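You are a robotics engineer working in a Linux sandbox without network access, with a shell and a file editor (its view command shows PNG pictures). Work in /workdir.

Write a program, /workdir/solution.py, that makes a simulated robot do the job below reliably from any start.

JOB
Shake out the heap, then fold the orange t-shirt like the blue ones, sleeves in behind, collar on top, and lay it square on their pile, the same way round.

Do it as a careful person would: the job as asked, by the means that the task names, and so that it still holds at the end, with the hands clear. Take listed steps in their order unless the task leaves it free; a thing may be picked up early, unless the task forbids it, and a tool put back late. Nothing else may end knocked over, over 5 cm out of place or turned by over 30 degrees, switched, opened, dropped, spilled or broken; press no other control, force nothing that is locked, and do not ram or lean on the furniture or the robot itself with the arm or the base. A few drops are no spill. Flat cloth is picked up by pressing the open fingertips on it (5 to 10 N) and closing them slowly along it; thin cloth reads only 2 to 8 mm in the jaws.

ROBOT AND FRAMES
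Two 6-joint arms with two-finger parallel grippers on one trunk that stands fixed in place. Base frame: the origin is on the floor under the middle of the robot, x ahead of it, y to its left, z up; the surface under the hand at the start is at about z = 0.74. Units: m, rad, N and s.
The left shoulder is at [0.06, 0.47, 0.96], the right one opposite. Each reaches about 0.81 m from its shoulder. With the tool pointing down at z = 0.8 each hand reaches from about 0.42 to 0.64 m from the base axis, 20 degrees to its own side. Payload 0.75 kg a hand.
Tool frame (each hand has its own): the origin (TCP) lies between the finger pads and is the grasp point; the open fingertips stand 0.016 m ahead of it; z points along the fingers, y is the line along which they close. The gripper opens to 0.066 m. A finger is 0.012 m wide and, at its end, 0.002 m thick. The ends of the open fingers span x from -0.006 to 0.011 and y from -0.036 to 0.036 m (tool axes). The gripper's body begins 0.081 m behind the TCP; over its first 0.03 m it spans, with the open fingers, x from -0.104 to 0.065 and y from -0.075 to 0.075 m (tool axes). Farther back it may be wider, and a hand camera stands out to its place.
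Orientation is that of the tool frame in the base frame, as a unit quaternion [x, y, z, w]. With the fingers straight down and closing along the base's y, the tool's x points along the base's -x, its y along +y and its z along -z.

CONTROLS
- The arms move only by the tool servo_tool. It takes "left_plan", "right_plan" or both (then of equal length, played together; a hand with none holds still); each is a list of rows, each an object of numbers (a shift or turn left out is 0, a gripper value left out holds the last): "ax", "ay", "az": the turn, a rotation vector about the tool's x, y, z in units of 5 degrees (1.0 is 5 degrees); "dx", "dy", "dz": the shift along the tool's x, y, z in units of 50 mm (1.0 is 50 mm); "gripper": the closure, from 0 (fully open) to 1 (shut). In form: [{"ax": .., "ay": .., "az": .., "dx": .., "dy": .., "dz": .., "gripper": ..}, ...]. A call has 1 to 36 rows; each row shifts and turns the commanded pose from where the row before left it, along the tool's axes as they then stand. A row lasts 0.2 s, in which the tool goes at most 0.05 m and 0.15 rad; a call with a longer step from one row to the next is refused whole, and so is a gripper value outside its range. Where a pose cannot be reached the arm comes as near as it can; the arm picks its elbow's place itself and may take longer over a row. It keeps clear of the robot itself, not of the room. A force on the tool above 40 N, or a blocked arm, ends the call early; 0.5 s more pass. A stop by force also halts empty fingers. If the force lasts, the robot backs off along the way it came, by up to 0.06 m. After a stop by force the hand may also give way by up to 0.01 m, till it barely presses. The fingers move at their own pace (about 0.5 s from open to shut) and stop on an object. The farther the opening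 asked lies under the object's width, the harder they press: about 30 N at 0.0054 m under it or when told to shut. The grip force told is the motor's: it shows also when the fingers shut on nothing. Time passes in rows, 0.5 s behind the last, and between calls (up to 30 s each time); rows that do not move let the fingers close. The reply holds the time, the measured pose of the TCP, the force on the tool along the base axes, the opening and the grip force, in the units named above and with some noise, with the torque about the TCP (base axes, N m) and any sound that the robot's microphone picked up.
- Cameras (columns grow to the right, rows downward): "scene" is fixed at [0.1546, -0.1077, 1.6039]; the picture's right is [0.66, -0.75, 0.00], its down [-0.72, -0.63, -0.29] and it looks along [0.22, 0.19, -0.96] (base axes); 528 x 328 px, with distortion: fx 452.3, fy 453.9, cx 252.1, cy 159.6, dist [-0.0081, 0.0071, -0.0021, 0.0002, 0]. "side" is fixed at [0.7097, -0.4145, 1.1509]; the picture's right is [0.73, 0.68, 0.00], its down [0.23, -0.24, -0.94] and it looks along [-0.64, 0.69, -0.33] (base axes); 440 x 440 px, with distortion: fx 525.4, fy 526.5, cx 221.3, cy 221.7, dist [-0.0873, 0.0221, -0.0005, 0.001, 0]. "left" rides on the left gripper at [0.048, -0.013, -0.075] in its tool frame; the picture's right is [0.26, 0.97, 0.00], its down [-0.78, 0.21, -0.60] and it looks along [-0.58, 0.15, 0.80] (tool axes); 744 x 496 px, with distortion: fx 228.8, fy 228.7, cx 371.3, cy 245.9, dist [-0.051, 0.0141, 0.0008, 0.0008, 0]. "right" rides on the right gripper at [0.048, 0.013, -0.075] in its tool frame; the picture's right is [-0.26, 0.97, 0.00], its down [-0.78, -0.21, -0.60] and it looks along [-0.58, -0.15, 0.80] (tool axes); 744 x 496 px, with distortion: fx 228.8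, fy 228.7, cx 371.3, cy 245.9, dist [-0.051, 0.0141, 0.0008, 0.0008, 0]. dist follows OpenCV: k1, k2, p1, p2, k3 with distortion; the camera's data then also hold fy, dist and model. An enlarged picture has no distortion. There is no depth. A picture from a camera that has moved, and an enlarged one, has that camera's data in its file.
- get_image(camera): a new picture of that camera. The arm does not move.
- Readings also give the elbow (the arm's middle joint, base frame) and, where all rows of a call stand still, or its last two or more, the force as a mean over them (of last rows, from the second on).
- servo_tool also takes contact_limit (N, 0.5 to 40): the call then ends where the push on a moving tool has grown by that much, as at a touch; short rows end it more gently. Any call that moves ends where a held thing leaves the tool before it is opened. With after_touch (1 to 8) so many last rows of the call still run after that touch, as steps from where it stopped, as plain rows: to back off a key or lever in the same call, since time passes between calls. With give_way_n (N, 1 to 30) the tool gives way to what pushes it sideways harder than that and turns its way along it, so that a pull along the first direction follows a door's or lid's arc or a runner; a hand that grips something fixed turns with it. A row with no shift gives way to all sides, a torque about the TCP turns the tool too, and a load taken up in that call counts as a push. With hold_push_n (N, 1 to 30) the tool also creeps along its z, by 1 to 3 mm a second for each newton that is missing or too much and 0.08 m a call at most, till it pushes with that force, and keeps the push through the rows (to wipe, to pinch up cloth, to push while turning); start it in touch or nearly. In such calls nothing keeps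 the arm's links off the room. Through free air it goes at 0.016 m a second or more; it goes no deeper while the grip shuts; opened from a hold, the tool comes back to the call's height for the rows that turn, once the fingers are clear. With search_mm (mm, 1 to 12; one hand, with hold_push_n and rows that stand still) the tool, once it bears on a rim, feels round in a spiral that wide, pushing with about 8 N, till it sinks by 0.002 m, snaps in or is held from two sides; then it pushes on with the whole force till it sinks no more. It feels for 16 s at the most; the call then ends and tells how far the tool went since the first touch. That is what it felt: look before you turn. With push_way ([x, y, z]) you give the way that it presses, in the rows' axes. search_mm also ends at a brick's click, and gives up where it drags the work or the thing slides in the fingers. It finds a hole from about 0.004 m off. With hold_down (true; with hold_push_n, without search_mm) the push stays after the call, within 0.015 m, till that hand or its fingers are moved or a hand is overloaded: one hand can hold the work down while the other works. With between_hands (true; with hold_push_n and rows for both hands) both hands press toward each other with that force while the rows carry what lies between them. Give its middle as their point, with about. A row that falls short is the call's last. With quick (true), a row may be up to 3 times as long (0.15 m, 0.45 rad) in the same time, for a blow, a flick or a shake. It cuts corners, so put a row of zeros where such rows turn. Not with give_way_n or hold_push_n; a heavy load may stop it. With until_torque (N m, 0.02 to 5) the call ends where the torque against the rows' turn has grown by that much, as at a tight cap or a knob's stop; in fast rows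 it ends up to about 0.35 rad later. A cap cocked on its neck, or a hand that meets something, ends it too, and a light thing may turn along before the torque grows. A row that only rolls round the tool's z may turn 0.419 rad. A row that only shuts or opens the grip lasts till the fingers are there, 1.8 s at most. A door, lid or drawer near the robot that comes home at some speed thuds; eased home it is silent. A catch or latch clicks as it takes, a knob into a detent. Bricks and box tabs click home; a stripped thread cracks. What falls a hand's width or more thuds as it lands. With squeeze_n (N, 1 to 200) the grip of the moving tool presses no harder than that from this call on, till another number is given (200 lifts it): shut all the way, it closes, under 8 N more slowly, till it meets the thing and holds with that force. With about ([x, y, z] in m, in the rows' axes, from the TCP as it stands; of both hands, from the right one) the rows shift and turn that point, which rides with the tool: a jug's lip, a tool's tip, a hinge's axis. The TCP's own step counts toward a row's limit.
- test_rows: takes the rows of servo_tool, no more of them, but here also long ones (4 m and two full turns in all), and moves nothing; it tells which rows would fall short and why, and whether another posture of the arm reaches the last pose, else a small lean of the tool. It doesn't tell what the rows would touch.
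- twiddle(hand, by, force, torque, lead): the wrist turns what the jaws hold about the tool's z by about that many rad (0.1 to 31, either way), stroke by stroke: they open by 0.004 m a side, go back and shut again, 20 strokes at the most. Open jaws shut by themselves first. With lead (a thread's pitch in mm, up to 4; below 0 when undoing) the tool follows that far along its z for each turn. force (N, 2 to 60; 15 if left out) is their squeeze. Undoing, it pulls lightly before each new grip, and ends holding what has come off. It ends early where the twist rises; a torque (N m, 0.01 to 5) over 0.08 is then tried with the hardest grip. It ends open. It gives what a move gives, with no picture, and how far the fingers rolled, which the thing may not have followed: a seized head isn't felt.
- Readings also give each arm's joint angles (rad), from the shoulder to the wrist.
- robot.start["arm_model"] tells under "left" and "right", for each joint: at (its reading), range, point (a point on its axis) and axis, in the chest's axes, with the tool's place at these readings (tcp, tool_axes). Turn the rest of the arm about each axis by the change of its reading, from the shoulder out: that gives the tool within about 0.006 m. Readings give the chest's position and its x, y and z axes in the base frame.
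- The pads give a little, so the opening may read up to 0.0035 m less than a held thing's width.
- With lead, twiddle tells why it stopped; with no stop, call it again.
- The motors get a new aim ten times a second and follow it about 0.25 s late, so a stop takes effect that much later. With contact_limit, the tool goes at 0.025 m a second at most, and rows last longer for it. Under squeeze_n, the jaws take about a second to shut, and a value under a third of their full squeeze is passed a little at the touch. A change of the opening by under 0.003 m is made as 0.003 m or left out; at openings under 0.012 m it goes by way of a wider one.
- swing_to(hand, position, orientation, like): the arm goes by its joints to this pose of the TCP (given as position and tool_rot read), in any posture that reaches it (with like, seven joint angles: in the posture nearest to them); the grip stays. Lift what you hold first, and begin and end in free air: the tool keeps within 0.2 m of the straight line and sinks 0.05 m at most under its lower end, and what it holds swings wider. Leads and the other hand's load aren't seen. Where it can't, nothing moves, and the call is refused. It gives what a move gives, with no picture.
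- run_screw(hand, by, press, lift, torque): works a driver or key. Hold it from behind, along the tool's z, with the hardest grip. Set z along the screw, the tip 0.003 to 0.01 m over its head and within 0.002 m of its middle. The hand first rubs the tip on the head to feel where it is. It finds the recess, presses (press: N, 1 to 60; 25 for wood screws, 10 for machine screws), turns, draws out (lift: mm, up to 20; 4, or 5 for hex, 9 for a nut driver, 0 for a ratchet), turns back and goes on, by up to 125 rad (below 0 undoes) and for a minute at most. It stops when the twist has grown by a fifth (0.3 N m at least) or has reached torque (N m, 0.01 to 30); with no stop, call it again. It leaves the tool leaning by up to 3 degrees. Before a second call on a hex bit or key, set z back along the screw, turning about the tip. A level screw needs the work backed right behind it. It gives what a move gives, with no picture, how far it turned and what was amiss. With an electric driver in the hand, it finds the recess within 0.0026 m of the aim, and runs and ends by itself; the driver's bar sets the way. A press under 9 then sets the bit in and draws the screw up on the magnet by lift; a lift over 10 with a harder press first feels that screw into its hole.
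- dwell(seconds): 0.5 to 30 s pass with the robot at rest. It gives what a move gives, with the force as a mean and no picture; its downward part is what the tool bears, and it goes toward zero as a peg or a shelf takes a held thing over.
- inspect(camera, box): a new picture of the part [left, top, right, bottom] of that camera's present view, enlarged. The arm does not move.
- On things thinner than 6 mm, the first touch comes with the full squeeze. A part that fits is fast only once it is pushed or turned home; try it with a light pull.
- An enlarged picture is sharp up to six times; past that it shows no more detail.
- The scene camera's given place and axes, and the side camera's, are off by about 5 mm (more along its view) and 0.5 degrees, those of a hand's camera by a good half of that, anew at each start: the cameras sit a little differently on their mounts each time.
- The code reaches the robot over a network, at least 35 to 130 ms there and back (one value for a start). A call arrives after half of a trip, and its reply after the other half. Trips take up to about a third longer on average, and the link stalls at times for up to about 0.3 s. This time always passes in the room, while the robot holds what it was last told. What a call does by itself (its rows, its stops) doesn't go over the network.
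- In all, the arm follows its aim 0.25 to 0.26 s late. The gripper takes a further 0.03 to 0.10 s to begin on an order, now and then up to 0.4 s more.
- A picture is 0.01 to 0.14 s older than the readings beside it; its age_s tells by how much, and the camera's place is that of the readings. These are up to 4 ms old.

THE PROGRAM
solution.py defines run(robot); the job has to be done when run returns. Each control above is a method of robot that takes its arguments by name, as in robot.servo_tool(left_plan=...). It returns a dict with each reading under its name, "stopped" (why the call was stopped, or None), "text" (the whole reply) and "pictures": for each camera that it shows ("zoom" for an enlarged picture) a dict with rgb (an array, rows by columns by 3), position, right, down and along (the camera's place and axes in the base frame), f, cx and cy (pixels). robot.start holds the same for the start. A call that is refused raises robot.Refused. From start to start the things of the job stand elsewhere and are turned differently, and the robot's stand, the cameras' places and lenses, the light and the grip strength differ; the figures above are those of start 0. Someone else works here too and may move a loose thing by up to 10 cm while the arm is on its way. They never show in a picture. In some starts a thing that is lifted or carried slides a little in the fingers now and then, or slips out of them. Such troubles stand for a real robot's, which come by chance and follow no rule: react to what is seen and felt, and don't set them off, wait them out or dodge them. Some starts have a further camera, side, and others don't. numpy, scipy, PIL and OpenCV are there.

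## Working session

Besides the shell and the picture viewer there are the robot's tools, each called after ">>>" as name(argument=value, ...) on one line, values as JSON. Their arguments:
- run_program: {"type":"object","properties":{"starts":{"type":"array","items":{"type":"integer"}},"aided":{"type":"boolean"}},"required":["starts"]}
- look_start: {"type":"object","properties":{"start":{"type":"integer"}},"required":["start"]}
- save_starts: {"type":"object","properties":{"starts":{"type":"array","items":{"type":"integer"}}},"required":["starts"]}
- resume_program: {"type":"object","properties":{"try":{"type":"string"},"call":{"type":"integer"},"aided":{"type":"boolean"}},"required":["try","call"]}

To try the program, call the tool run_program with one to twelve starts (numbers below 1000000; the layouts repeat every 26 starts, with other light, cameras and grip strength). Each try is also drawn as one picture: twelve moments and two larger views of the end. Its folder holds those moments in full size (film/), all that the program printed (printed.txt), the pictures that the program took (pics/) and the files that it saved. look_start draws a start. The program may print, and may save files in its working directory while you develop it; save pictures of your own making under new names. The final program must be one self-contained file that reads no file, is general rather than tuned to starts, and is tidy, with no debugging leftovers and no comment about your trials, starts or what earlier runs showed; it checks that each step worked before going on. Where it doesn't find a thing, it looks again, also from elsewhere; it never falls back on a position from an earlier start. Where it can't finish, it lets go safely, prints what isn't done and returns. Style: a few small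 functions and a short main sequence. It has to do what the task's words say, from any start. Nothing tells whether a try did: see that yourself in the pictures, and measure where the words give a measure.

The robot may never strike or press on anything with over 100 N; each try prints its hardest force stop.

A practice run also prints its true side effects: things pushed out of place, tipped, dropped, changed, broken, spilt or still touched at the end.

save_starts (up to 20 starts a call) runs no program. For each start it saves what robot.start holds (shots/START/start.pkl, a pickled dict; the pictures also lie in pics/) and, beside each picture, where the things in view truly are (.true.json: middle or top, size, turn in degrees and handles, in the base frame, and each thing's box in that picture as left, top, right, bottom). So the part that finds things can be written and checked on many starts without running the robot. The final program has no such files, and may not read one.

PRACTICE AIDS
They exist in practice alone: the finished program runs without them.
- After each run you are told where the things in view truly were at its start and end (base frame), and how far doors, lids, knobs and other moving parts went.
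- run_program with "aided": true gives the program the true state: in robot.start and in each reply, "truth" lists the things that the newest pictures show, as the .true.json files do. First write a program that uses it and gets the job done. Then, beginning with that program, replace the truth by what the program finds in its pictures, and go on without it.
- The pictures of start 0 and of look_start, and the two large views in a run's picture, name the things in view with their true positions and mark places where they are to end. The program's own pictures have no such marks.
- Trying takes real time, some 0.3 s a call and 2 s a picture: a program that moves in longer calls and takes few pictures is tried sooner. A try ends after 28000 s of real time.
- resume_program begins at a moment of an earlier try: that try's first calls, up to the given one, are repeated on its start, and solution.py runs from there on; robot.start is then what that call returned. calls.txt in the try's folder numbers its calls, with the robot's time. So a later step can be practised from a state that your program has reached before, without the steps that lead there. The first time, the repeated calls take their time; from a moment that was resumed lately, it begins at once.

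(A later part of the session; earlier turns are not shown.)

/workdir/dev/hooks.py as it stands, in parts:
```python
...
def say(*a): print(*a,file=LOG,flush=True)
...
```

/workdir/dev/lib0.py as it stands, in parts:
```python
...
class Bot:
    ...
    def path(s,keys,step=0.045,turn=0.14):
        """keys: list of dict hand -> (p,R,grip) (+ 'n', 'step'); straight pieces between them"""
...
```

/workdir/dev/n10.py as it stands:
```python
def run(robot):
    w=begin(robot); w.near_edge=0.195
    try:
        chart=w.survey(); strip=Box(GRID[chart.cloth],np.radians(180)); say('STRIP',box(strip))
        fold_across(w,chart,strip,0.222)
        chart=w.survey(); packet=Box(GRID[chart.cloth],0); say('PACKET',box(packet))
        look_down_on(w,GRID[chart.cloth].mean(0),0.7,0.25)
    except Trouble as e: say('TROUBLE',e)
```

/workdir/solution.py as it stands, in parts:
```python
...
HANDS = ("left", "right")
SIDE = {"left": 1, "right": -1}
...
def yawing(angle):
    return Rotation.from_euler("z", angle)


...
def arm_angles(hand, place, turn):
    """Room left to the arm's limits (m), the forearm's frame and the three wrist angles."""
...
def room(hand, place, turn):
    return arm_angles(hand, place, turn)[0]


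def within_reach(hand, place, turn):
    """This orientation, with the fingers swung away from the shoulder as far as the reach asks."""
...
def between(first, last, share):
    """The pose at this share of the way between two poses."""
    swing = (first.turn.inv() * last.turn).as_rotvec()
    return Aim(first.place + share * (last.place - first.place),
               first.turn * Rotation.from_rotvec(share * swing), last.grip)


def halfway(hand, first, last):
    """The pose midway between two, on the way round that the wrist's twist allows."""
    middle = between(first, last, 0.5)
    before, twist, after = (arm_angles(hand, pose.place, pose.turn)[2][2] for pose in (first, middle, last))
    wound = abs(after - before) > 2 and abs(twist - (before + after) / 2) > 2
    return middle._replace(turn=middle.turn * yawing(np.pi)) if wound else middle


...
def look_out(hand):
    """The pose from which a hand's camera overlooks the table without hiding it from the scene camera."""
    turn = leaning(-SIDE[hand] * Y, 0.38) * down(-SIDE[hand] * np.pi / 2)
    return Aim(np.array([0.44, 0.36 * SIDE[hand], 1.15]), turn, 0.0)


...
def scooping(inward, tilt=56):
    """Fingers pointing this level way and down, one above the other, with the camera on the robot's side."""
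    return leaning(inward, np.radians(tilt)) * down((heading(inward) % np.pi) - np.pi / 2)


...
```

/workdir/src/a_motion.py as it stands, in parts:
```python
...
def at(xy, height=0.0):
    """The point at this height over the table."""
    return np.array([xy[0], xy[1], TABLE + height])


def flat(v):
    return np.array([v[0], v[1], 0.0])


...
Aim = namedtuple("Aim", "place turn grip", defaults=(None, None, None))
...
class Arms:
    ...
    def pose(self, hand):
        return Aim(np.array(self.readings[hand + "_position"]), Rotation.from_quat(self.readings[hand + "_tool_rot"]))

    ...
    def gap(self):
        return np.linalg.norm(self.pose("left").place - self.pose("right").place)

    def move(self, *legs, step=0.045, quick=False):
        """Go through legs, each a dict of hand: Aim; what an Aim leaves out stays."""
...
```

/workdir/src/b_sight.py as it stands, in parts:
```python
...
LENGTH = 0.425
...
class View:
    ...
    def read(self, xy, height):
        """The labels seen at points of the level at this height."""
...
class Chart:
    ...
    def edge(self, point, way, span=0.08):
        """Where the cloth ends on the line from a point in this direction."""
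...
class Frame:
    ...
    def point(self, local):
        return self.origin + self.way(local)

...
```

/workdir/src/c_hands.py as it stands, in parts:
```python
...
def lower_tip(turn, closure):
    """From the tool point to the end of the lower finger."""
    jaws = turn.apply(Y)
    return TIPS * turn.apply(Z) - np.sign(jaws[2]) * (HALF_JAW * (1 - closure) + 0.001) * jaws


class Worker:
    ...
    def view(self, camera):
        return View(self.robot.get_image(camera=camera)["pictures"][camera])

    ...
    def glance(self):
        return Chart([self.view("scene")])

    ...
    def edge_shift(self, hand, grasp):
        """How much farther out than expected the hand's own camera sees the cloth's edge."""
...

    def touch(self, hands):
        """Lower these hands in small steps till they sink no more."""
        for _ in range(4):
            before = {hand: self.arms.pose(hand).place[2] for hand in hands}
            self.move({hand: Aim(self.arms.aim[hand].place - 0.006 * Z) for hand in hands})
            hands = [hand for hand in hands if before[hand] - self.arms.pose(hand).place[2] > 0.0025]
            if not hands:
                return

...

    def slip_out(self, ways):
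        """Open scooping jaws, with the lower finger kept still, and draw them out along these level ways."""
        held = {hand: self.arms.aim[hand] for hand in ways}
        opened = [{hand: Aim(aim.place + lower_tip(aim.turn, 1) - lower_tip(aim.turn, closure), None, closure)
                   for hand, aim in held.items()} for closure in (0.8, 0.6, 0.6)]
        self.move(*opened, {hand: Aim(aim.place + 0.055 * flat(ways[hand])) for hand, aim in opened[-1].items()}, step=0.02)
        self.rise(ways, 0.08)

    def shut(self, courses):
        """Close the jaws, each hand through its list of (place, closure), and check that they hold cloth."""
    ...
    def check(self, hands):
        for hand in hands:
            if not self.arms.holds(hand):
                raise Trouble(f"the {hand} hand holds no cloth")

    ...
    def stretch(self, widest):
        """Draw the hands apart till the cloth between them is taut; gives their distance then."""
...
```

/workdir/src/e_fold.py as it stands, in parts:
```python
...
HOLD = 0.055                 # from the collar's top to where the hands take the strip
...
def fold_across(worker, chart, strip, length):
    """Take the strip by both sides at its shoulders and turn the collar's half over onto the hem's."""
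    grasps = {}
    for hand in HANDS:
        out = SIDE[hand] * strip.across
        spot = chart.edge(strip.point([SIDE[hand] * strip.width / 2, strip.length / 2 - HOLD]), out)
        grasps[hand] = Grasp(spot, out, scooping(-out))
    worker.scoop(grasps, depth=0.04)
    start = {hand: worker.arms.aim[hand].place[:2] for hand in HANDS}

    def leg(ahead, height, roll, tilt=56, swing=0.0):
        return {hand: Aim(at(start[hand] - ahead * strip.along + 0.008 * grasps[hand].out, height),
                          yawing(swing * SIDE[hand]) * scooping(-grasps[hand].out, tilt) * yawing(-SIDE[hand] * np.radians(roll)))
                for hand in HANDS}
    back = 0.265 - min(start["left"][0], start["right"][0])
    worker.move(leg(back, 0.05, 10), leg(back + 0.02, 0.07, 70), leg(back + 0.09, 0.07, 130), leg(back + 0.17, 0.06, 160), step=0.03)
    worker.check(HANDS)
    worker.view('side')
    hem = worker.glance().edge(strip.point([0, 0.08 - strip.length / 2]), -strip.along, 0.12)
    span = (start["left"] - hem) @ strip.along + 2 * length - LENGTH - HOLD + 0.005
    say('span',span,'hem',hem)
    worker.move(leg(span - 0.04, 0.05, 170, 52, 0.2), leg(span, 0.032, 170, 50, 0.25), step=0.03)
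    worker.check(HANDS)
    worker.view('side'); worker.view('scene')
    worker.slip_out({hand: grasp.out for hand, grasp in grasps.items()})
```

View /workdir/t.png

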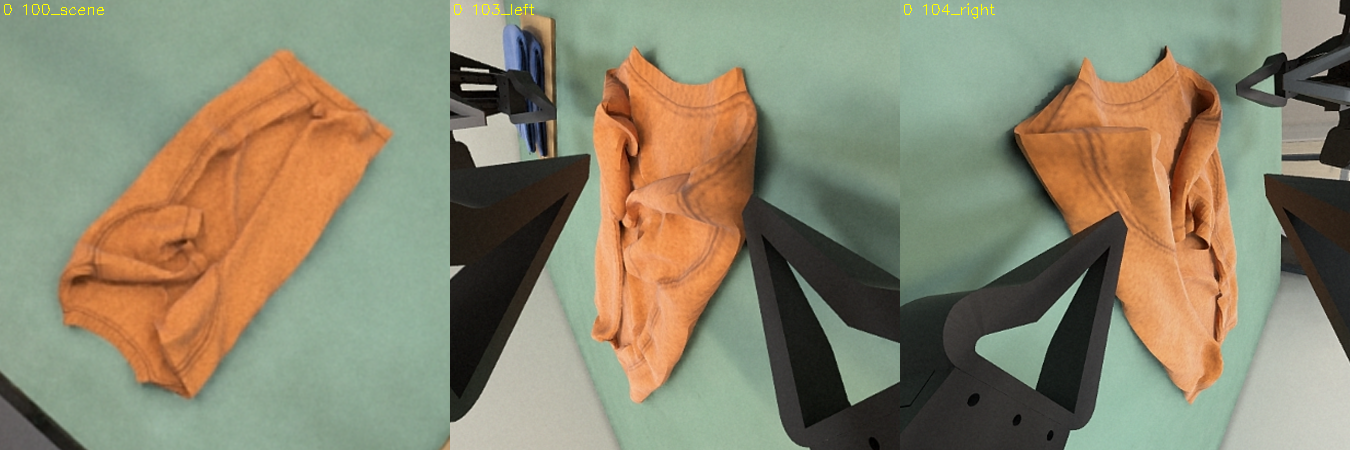

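```bash
cd /workdir; python3 - <<'E'
s=open('src/c_hands.py').read()
i=s.index('    def touch(self')
j=s.index('    def slip_out')
s=s[:i]+'''    def lag(self, hand):
        """From the commanded place to the measured one."""
        return self.arms.pose(hand).place - self.arms.aim[hand].place

    def touch(self, lags):
        """Lower these hands in small steps till the table keeps them higher than they lagged in free air."""
        for _ in range(6):
            free = [hand for hand in lags if self.lag(hand)[2] < lags[hand][2] + 0.0035]
            if free:
                self.move({hand: Aim(self.arms.aim[hand].place - 0.004 * Z) for hand in free})

    def scoop(self, grasps, depth=0.035, margin=0.015):
        """Slide the lower fingertip along the table under the cloth's edge and close on it, rising."""
        place = {hand: at(grasp.spot + margin * grasp.out) - lower_tip(grasp.turn, 0) for hand, grasp in grasps.items()}
        self.move({hand: Aim(place[hand] + 0.11 * Z, grasps[hand].turn, 0.0) for hand in grasps}, step=0.09, quick=True)
        self.move({hand: Aim(place[hand] + 0.035 * Z) for hand in grasps}, step=0.03)
        lags = {hand: self.lag(hand) for hand in grasps}
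        for hand, grasp in grasps.items():
            place[hand] += flat(self.edge_shift(hand, grasp) * grasp.out) - lags[hand]
        self.move({hand: Aim(place[hand] + 0.03 * Z) for hand in grasps},
                  {hand: Aim(place[hand] - 0.003 * Z) for hand in grasps}, step=0.015)
        self.touch(lags)
        for hand in grasps:
            place[hand][2] = self.arms.pose(hand).place[2] - lags[hand][2]
        self.move(*[{hand: Aim(place[hand] - flat(ahead * grasp.out) + height * Z) for hand, grasp in grasps.items()}
                    for ahead, height in ((0, 0.004), (margin + 0.01, 0.004), (margin + depth, 0.008))], step=0.012)
        self.shut({hand: [(self.arms.aim[hand].place + lower_tip(grasp.turn, 0) - lower_tip(grasp.turn, closure) + 0.012 * closure * Z,
                           closure) for closure in np.linspace(0, 1, 7)[1:]] for hand, grasp in grasps.items()})

'''+s[j:]
open('src/c_hands.py','w').write(s)
E
./mk dev/n10.py
```

```text
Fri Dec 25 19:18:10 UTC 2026
```

>>> resume_program(try="040_start0", call=78)

```text
start 0: the program ran to its end; ended at 141 s after 22 calls; force stops 0; side effects: none; picture: runs/043_start0/film.png
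truly, at the start (base frame, m): orange t-shirt middle [0.346, -0.042, 0.774], its own corners (two of the hem, then the upper outer ends) [[0.277, -0.037, 0.742], [0.333, -0.042, 0.741], [0.367, -0.138, 0.741], [0.293, 0.044, 0.745]], the middle of its top edge [0.437, -0.055, 0.742], 21% lying open
truly, at the end (base frame, m): orange t-shirt middle [0.546, -0.067, 0.757], its own corners (two of the hem, then the upper outer ends) [[0.664, -0.021, 0.75], [0.639, -0.091, 0.753], [0.584, -0.09, 0.764], [0.488, -0.068, 0.754]], the middle of its top edge [0.6, -0.033, 0.757], 30% lying open; folded blue t-shirt middle [0.413, -0.508, 0.779], turned -89.0 degrees; folded blue t-shirt middle [0.423, -0.504, 0.758], turned -91.0 degrees; pile board middle [0.418, -0.503, 0.744], turned -90.0 degrees
```

```bash
cd /workdir; ./z 6 3; grep -E 'touch|scoop' $(ls -d runs/* | tail -1)/log.txt
```

```text
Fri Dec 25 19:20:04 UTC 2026
runs/043_start0 100 140.6 s servo_tool
1 [retire<survey] t=117.4 r:[0.439, -0.359, 1.153] e=[-1, 1, 3] o=65.9 
  survey: area 0.074 print False blind 0 cam {'left': [0.0, 0.0, 0.0], 'right': [0.0, 0.0, 0.0]} real 21
STRIP [0.486, -0.048, 180.774, 0.202, 0.413]
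3 [scoop<fold_across] t=119.3 l:[0.334, 0.048, 0.893] e=[1, -1, 5] o=65.5 r:[0.338, -0.157, 0.902] e=[2, 0, 14] o=65.9 
4 [scoop<fold_across] t=120.4 l:[0.336, 0.049, 0.817] e=[2, 0, 4] o=65.5 r:[0.34, -0.157, 0.825] e=[4, -1, 12] o=65.9 
  edge shift left -13 spot [0.333 0.041] lean 56 off 56
  edge shift right 21 spot [ 0.336 -0.148] lean 56 off 56
7 [scoop<fold_across] t=122.3 l:[0.334, 0.04, 0.778] e=[3, 3, 8] o=64.7 r:[0.333, -0.177, 0.774] e=[1, 1, 11] o=65.9 
8 [touch<scoop] t=123.0 r:[0.333, -0.176, 0.77] e=[1, 1, 11] o=65.9 
9 [touch<scoop] t=123.8 l:[0.335, 0.04, 0.778] e=[4, 3, 12] o=64.4 r:[0.333, -0.177, 0.767] e=[1, 0, 12] o=65.5 
10 [touch<scoop] t=124.5 r:[0.334, -0.177, 0.766] e=[2, 0, 15] o=64.7 
11 [touch<scoop] t=125.3 r:[0.334, -0.178, 0.766] e=[2, 0, 19] o=64.0 
12 [scoop<fold_across] t=127.2 l:[0.333, -0.014, 0.783] e=[2, 4, 1] o=65.5 r:[0.335, -0.125, 0.773] e=[4, -3, 11] o=65.9 
13 [shut<scoop] t=129.0 l:[0.331, -0.002, 0.77] e=[0, -3, 4] o=2.7 r:[0.338, -0.138, 0.759] e=[7, 3, 13] o=4.7 
14 [fold_across<run] t=134.2 l:[0.431, 0.008, 0.8] e=[-3, -2, 0] o=2.7 r:[0.433, -0.146, 0.812] e=[-2, 2, 12] o=4.3 
span 0.2632425040315358 hem [ 0.62610405 -0.0461337 ]
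17 [fold_across<run] t=136.1 l:[0.593, 0.011, 0.772] e=[-2, -2, 0] o=2.7 r:[0.593, -0.141, 0.786] e=[-2, 4, 14] o=4.3 
20 [slip_out<fold_across] t=138.2 l:[0.591, 0.054, 0.768] e=[-3, -4, -14] o=26.1 r:[0.596, -0.188, 0.785] e=[1, 4, 2] o=25.7 
21 [rise<slip_out] t=139.1 l:[0.595, 0.056, 0.85] e=[1, -3, -12] o=26.1 r:[0.595, -0.187, 0.865] e=[-1, 4, 2] o=25.7 
22 [retire<survey] t=140.6 l:[0.592, 0.062, 0.89] e=[152, -298, -260] o=65.9 r:[0.579, -0.202, 0.922] e=[139, 158, -228] o=65.9 !! left hand out of reach, approached as far as the arm can
TROUBLE left hand out of reach, approached as far as the arm can
3 [scoop<fold_across] t=119.3 l:[0.334, 0.048, 0.893] e=[1, -1, 5] o=65.5 F=[0.2, -1.2, 2.9] r:[0.338, -0.157, 0.902] e=[2, 0, 14] o=65.9 F=[1.6, 0.5, 2.8] 
4 [scoop<fold_across] t=120.4 l:[0.336, 0.049, 0.817] e=[2, 0, 4] o=65.5 F=[0.3, 0.9, 3.3] r:[0.34, -0.157, 0.825] e=[4, -1, 12] o=65.9 F=[-0.4, 0.1, 4.2] 
7 [scoop<fold_across] t=122.3 l:[0.334, 0.04, 0.778] e=[3, 3, 8] o=64.7 F=[-8.7, 14.8, 16.8] r:[0.333, -0.177, 0.774] e=[1, 1, 11] o=65.9 F=[-5.2, -1.5, 5.6] 
8 [touch<scoop] t=123.0 r:[0.333, -0.176, 0.77] e=[1, 1, 11] o=65.9 F=[-5.5, -1.7, 5.1] 
9 [touch<scoop] t=123.8 l:[0.335, 0.04, 0.778] e=[4, 3, 12] o=64.4 F=[-8.3, 15.9, 21.5] r:[0.333, -0.177, 0.767] e=[1, 0, 12] o=65.5 F=[-5.6, -4.2, 8.9] 
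10 [touch<scoop] t=124.5 r:[0.334, -0.177, 0.766] e=[2, 0, 15] o=64.7 F=[-8.4, -6.9, 16.3] 
11 [touch<scoop] t=125.3 r:[0.334, -0.178, 0.766] e=[2, 0, 19] o=64.0 F=[-10.5, -11.4, 22.7] 
12 [scoop<fold_across] t=127.2 l:[0.333, -0.014, 0.783] e=[2, 4, 1] o=65.5 F=[-3.4, 6.2, 3.2] r:[0.335, -0.125, 0.773] e=[4, -3, 11] o=65.9 F=[-5.0, -4.2, 4.5] 
13 [shut<scoop] t=129.0 l:[0.331, -0.002, 0.77] e=[0, -3, 4] o=2.7 F=[0.8, -2.2, 3.8] r:[0.338, -0.138, 0.759] e=[7, 3, 13] o=4.7 F=[3.0, 0.8, 2.3] 
```

View /workdir/t.png

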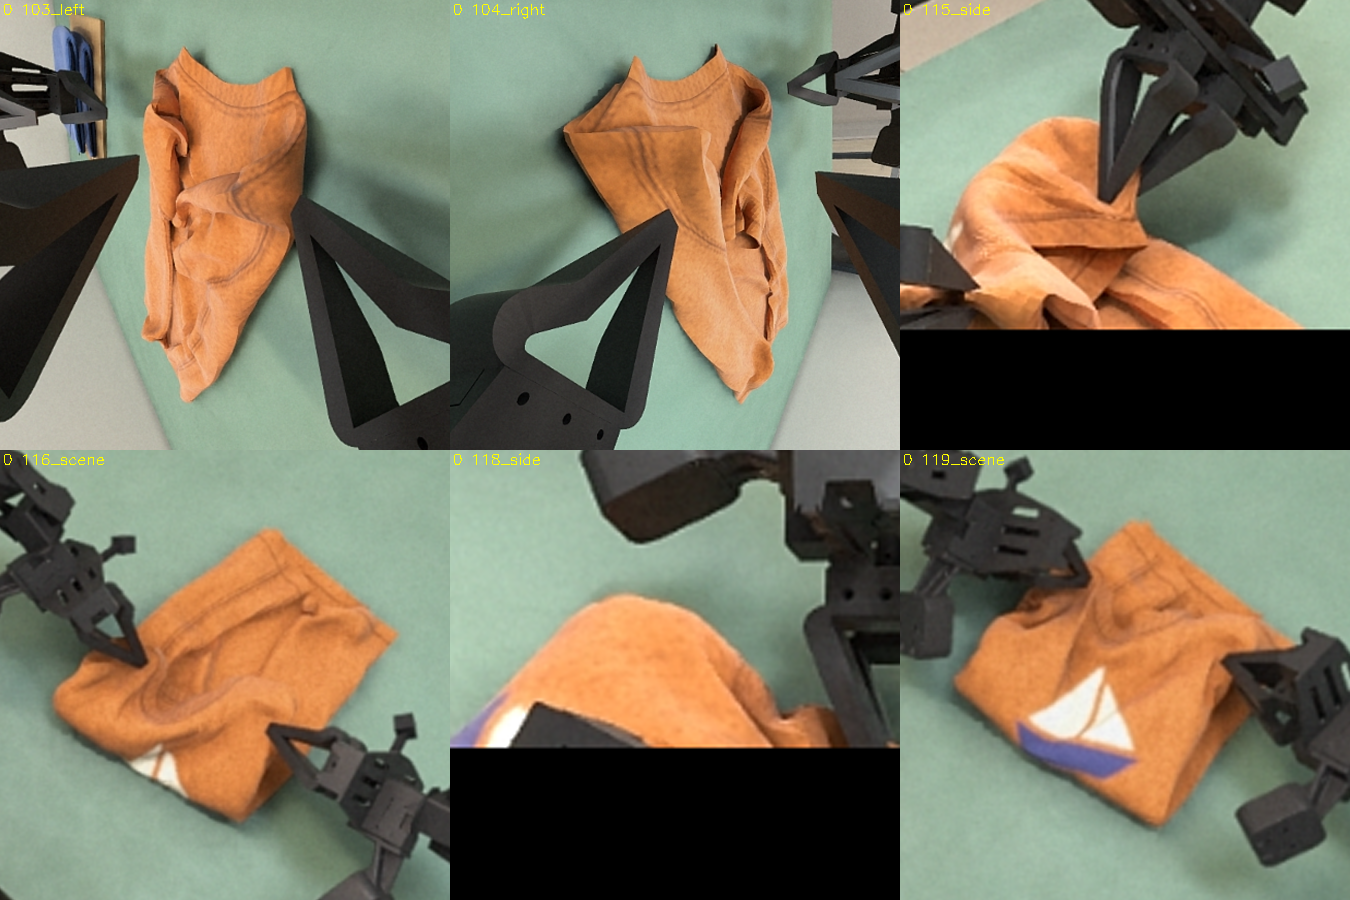

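```bash
cd /tmp; python3 - <<'E'
import sys; sys.path.insert(0,'/workdir')
from solution import *
for hand in HANDS:
  s=SIDE[hand]
  for roll,x in ((0,.33),(90,.35),(170,.59)):
    t=yawing(0.25*s*roll/170)*scooping([0,-s],50)*yawing(-s*np.radians(roll)); p=np.array([x,-0.06+s*0.12,0.9])
    print(hand,roll,np.round(arm_angles(hand,p,t)[0],3),np.degrees(arm_angles(hand,p,t)[2]).round())
  a,b=Aim(p,t),look_out(hand); print(np.degrees((a.turn.inv()*b.turn).magnitude()))
  m=halfway(hand,a,b)
  for q in [between(a,m,k) for k in (0,.25,.5,.75,1)]+[between(m,b,k) for k in (.5,1)]:
    tt=within_reach(hand,q.place,q.turn); print('  ',q.place.round(2),round(room(hand,q.place,q.turn),3),np.degrees(arm_angles(hand,q.place,tt)[2]).round())
E
```

```text
left 0 0.183 [-77.  35.  18.]
left 90 0.182 [-80.  29. -74.]
left 170 -0.005 [-50.  48. 173.]
91.80239873733208
   [0.59 0.06 0.9 ] -0.005 [ -67.   24. -169.]
   [0.57 0.1  0.93] 0.037 [-45.  48. 161.]
   [0.55 0.14 0.96] 0.084 [-40.  50. 148.]
   [0.53 0.17 0.99] 0.096 [-34.  55. 133.]
   [0.52 0.21 1.02] 0.1 [-30.  62. 120.]
   [0.48 0.28 1.09] 0.092 [-24.  81.  98.]
   [0.44 0.36 1.15] 0.064 [-22. 103.  79.]
right 0 0.218 [ 75.  45. -31.]
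right 90 0.217 [80. 40. 60.]
right 170 0.011 [ 57.  52. 169.]
91.80239873733208
   [ 0.59 -0.18  0.9 ] 0.011 [ 57.  52. 169.]
   [ 0.57 -0.2   0.93] 0.086 [ 50.  59. 140.]
   [ 0.55 -0.22  0.96] 0.091 [ 43.  64. 112.]
   [ 0.53 -0.25  0.99] 0.1 [37. 65. 83.]
   [ 0.52 -0.27  1.02] 0.115 [32. 64. 52.]
   [ 0.48 -0.32  1.09] 0.089 [ 31.  87. -15.]
   [ 0.44 -0.36  1.15] 0.064 [ 22. 103. -79.]
```

```bash
cd /workdir; python3 - <<'E'
s=open('src/e_fold.py').read()
i=s.index('    worker.scoop(grasps, depth=0.04)')
s=s[:i]+'''    worker.scoop(grasps, depth=0.03)
    middle = sum(worker.arms.aim[hand].place[:2] for hand in HANDS) / 2

    def leg(ahead, height, roll, tilt=70, swing=0.0):
        return {hand: Aim(at(middle - ahead * strip.along + width / 2 * grasps[hand].out, height),
                          yawing(swing * SIDE[hand]) * scooping(-grasps[hand].out, tilt) * yawing(-SIDE[hand] * np.radians(roll)))
                for hand in HANDS}
    back = 0.265 - middle[0]
    width = worker.arms.gap()
    worker.move(leg(back / 2, 0.05, 10, 58), leg(back, 0.09, 40), step=0.03)
    width = worker.stretch(0.24)
    say('width',width)
    worker.move(leg(back + 0.03, 0.11, 80), leg(back + 0.10, 0.115, 115), leg(back + 0.19, 0.11, 135), step=0.03)
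    worker.check(HANDS)
    worker.view('side')
    hem = worker.glance().edge(strip.point([0, 0.08 - strip.length / 2]), -strip.along, 0.12)
    span = (middle - hem) @ strip.along + 2 * length - LENGTH - HOLD + 0.005
    say('span',span,'hem',hem)
    worker.move(leg(span - 0.05, 0.09, 145, 66, 0.1), leg(span - 0.01, 0.055, 145, 60, 0.15), leg(span, 0.03, 145, 52, 0.15), step=0.03)
    worker.check(HANDS)
    worker.view('scene')
    worker.slip_out({hand: grasp.out for hand, grasp in grasps.items()})
'''
open('src/e_fold.py','w').write(s)
E
./mk dev/n10.py
```

```text
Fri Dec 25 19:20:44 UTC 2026
```

>>> resume_program(try="040_start0", call=78)

```text
start 0: the program ran to its end; ended at 146 s after 29 calls; force stops 0; side effects: none; picture: runs/044_start0/film.png
truly, at the start (base frame, m): orange t-shirt middle [0.346, -0.042, 0.774], its own corners (two of the hem, then the upper outer ends) [[0.277, -0.037, 0.742], [0.333, -0.042, 0.741], [0.367, -0.138, 0.741], [0.293, 0.044, 0.745]], the middle of its top edge [0.437, -0.055, 0.742], 21% lying open
truly, at the end (base frame, m): orange t-shirt middle [0.497, -0.074, 0.757], its own corners (two of the hem, then the upper outer ends) [[0.58, -0.041, 0.749], [0.561, -0.092, 0.752], [0.514, -0.145, 0.753], [0.439, -0.027, 0.753]], the middle of its top edge [0.599, -0.047, 0.748], 29% lying open; folded blue t-shirt middle [0.413, -0.508, 0.779], turned -89.0 degrees; folded blue t-shirt middle [0.423, -0.504, 0.758], turned -91.0 degrees; pile board middle [0.418, -0.503, 0.744], turned -90.0 degrees
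```

```bash
cd /workdir; ./z 6 3 | tail -22
```

```text
7 [scoop<fold_across] t=122.3 l:[0.335, 0.041, 0.778] e=[3, 3, 8] o=65.1 r:[0.333, -0.176, 0.773] e=[1, 0, 10] o=65.9 
8 [touch<scoop] t=123.0 r:[0.333, -0.176, 0.77] e=[1, 1, 11] o=65.9 
9 [touch<scoop] t=123.8 l:[0.335, 0.041, 0.778] e=[4, 3, 11] o=64.4 r:[0.333, -0.176, 0.767] e=[2, 0, 12] o=65.5 
10 [touch<scoop] t=124.5 r:[0.333, -0.177, 0.766] e=[2, 0, 15] o=64.7 
11 [touch<scoop] t=125.3 r:[0.333, -0.177, 0.766] e=[2, 0, 19] o=64.0 
12 [scoop<fold_across] t=127.1 l:[0.333, -0.004, 0.783] e=[1, 3, 1] o=65.5 r:[0.336, -0.135, 0.772] e=[4, -3, 10] o=65.9 
13 [shut<scoop] t=128.8 l:[0.333, 0.008, 0.771] e=[1, -4, 5] o=3.5 r:[0.339, -0.147, 0.759] e=[8, 3, 13] o=4.3 
14 [fold_across<run] t=130.8 l:[0.267, 0.01, 0.822] e=[3, 3, -8] o=3.5 r:[0.272, -0.15, 0.834] e=[5, -1, 4] o=4.3 
15 [stretch<fold_across] t=131.5 l:[0.262, 0.02, 0.823] e=[-2, -1, -7] o=3.5 r:[0.27, -0.16, 0.834] e=[4, 1, 4] o=4.3 
16 [stretch<fold_across] t=132.3 l:[0.263, 0.032, 0.824] e=[-1, -1, -6] o=3.5 r:[0.27, -0.172, 0.835] e=[3, 2, 5] o=4.3 
17 [stretch<fold_across] t=133.0 l:[0.262, 0.042, 0.828] e=[-2, -4, -2] o=3.5 r:[0.267, -0.183, 0.835] e=[1, 5, 5] o=4.3 
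width 0.2251023544967933
18 [fold_across<run] t=136.4 l:[0.45, 0.039, 0.851] e=[-4, -6, 1] o=3.1 r:[0.452, -0.174, 0.862] e=[-4, 6, 12] o=3.9 
span 0.22664110948157856 hem [ 0.58910743 -0.04663366]
21 [fold_across<run] t=138.2 l:[0.555, 0.041, 0.772] e=[-2, -5, 2] o=3.1 r:[0.559, -0.173, 0.786] e=[0, 6, 16] o=3.9 
23 [slip_out<fold_across] t=140.0 l:[0.547, 0.088, 0.766] e=[-2, -5, -12] o=26.1 r:[0.556, -0.221, 0.783] e=[2, 5, 4] o=26.5 
24 [rise<slip_out] t=140.9 l:[0.549, 0.087, 0.847] e=[-1, -6, -12] o=26.1 r:[0.555, -0.221, 0.863] e=[1, 5, 4] o=26.5 
25 [retire<survey] t=144.1 l:[0.445, 0.355, 1.143] e=[5, -5, -7] o=65.9 r:[0.438, -0.359, 1.152] e=[-2, 1, 2] o=65.9 
  survey: area 0.041 print True blind 0 cam {'left': [0.0, 0.0, 0.0], 'right': [0.0, 0.0, 0.0]} real 111
PACKET [0.506, -0.057, 4.086, 0.23, 0.213]
27 [look_down_on<run] t=145.6 r:[0.489, -0.232, 0.957] e=[0, 0, 18] o=65.9 
28 [look_down_on<run] t=146.3 r:[0.49, -0.231, 0.957] e=[1, 1, 17] o=65.9 
```

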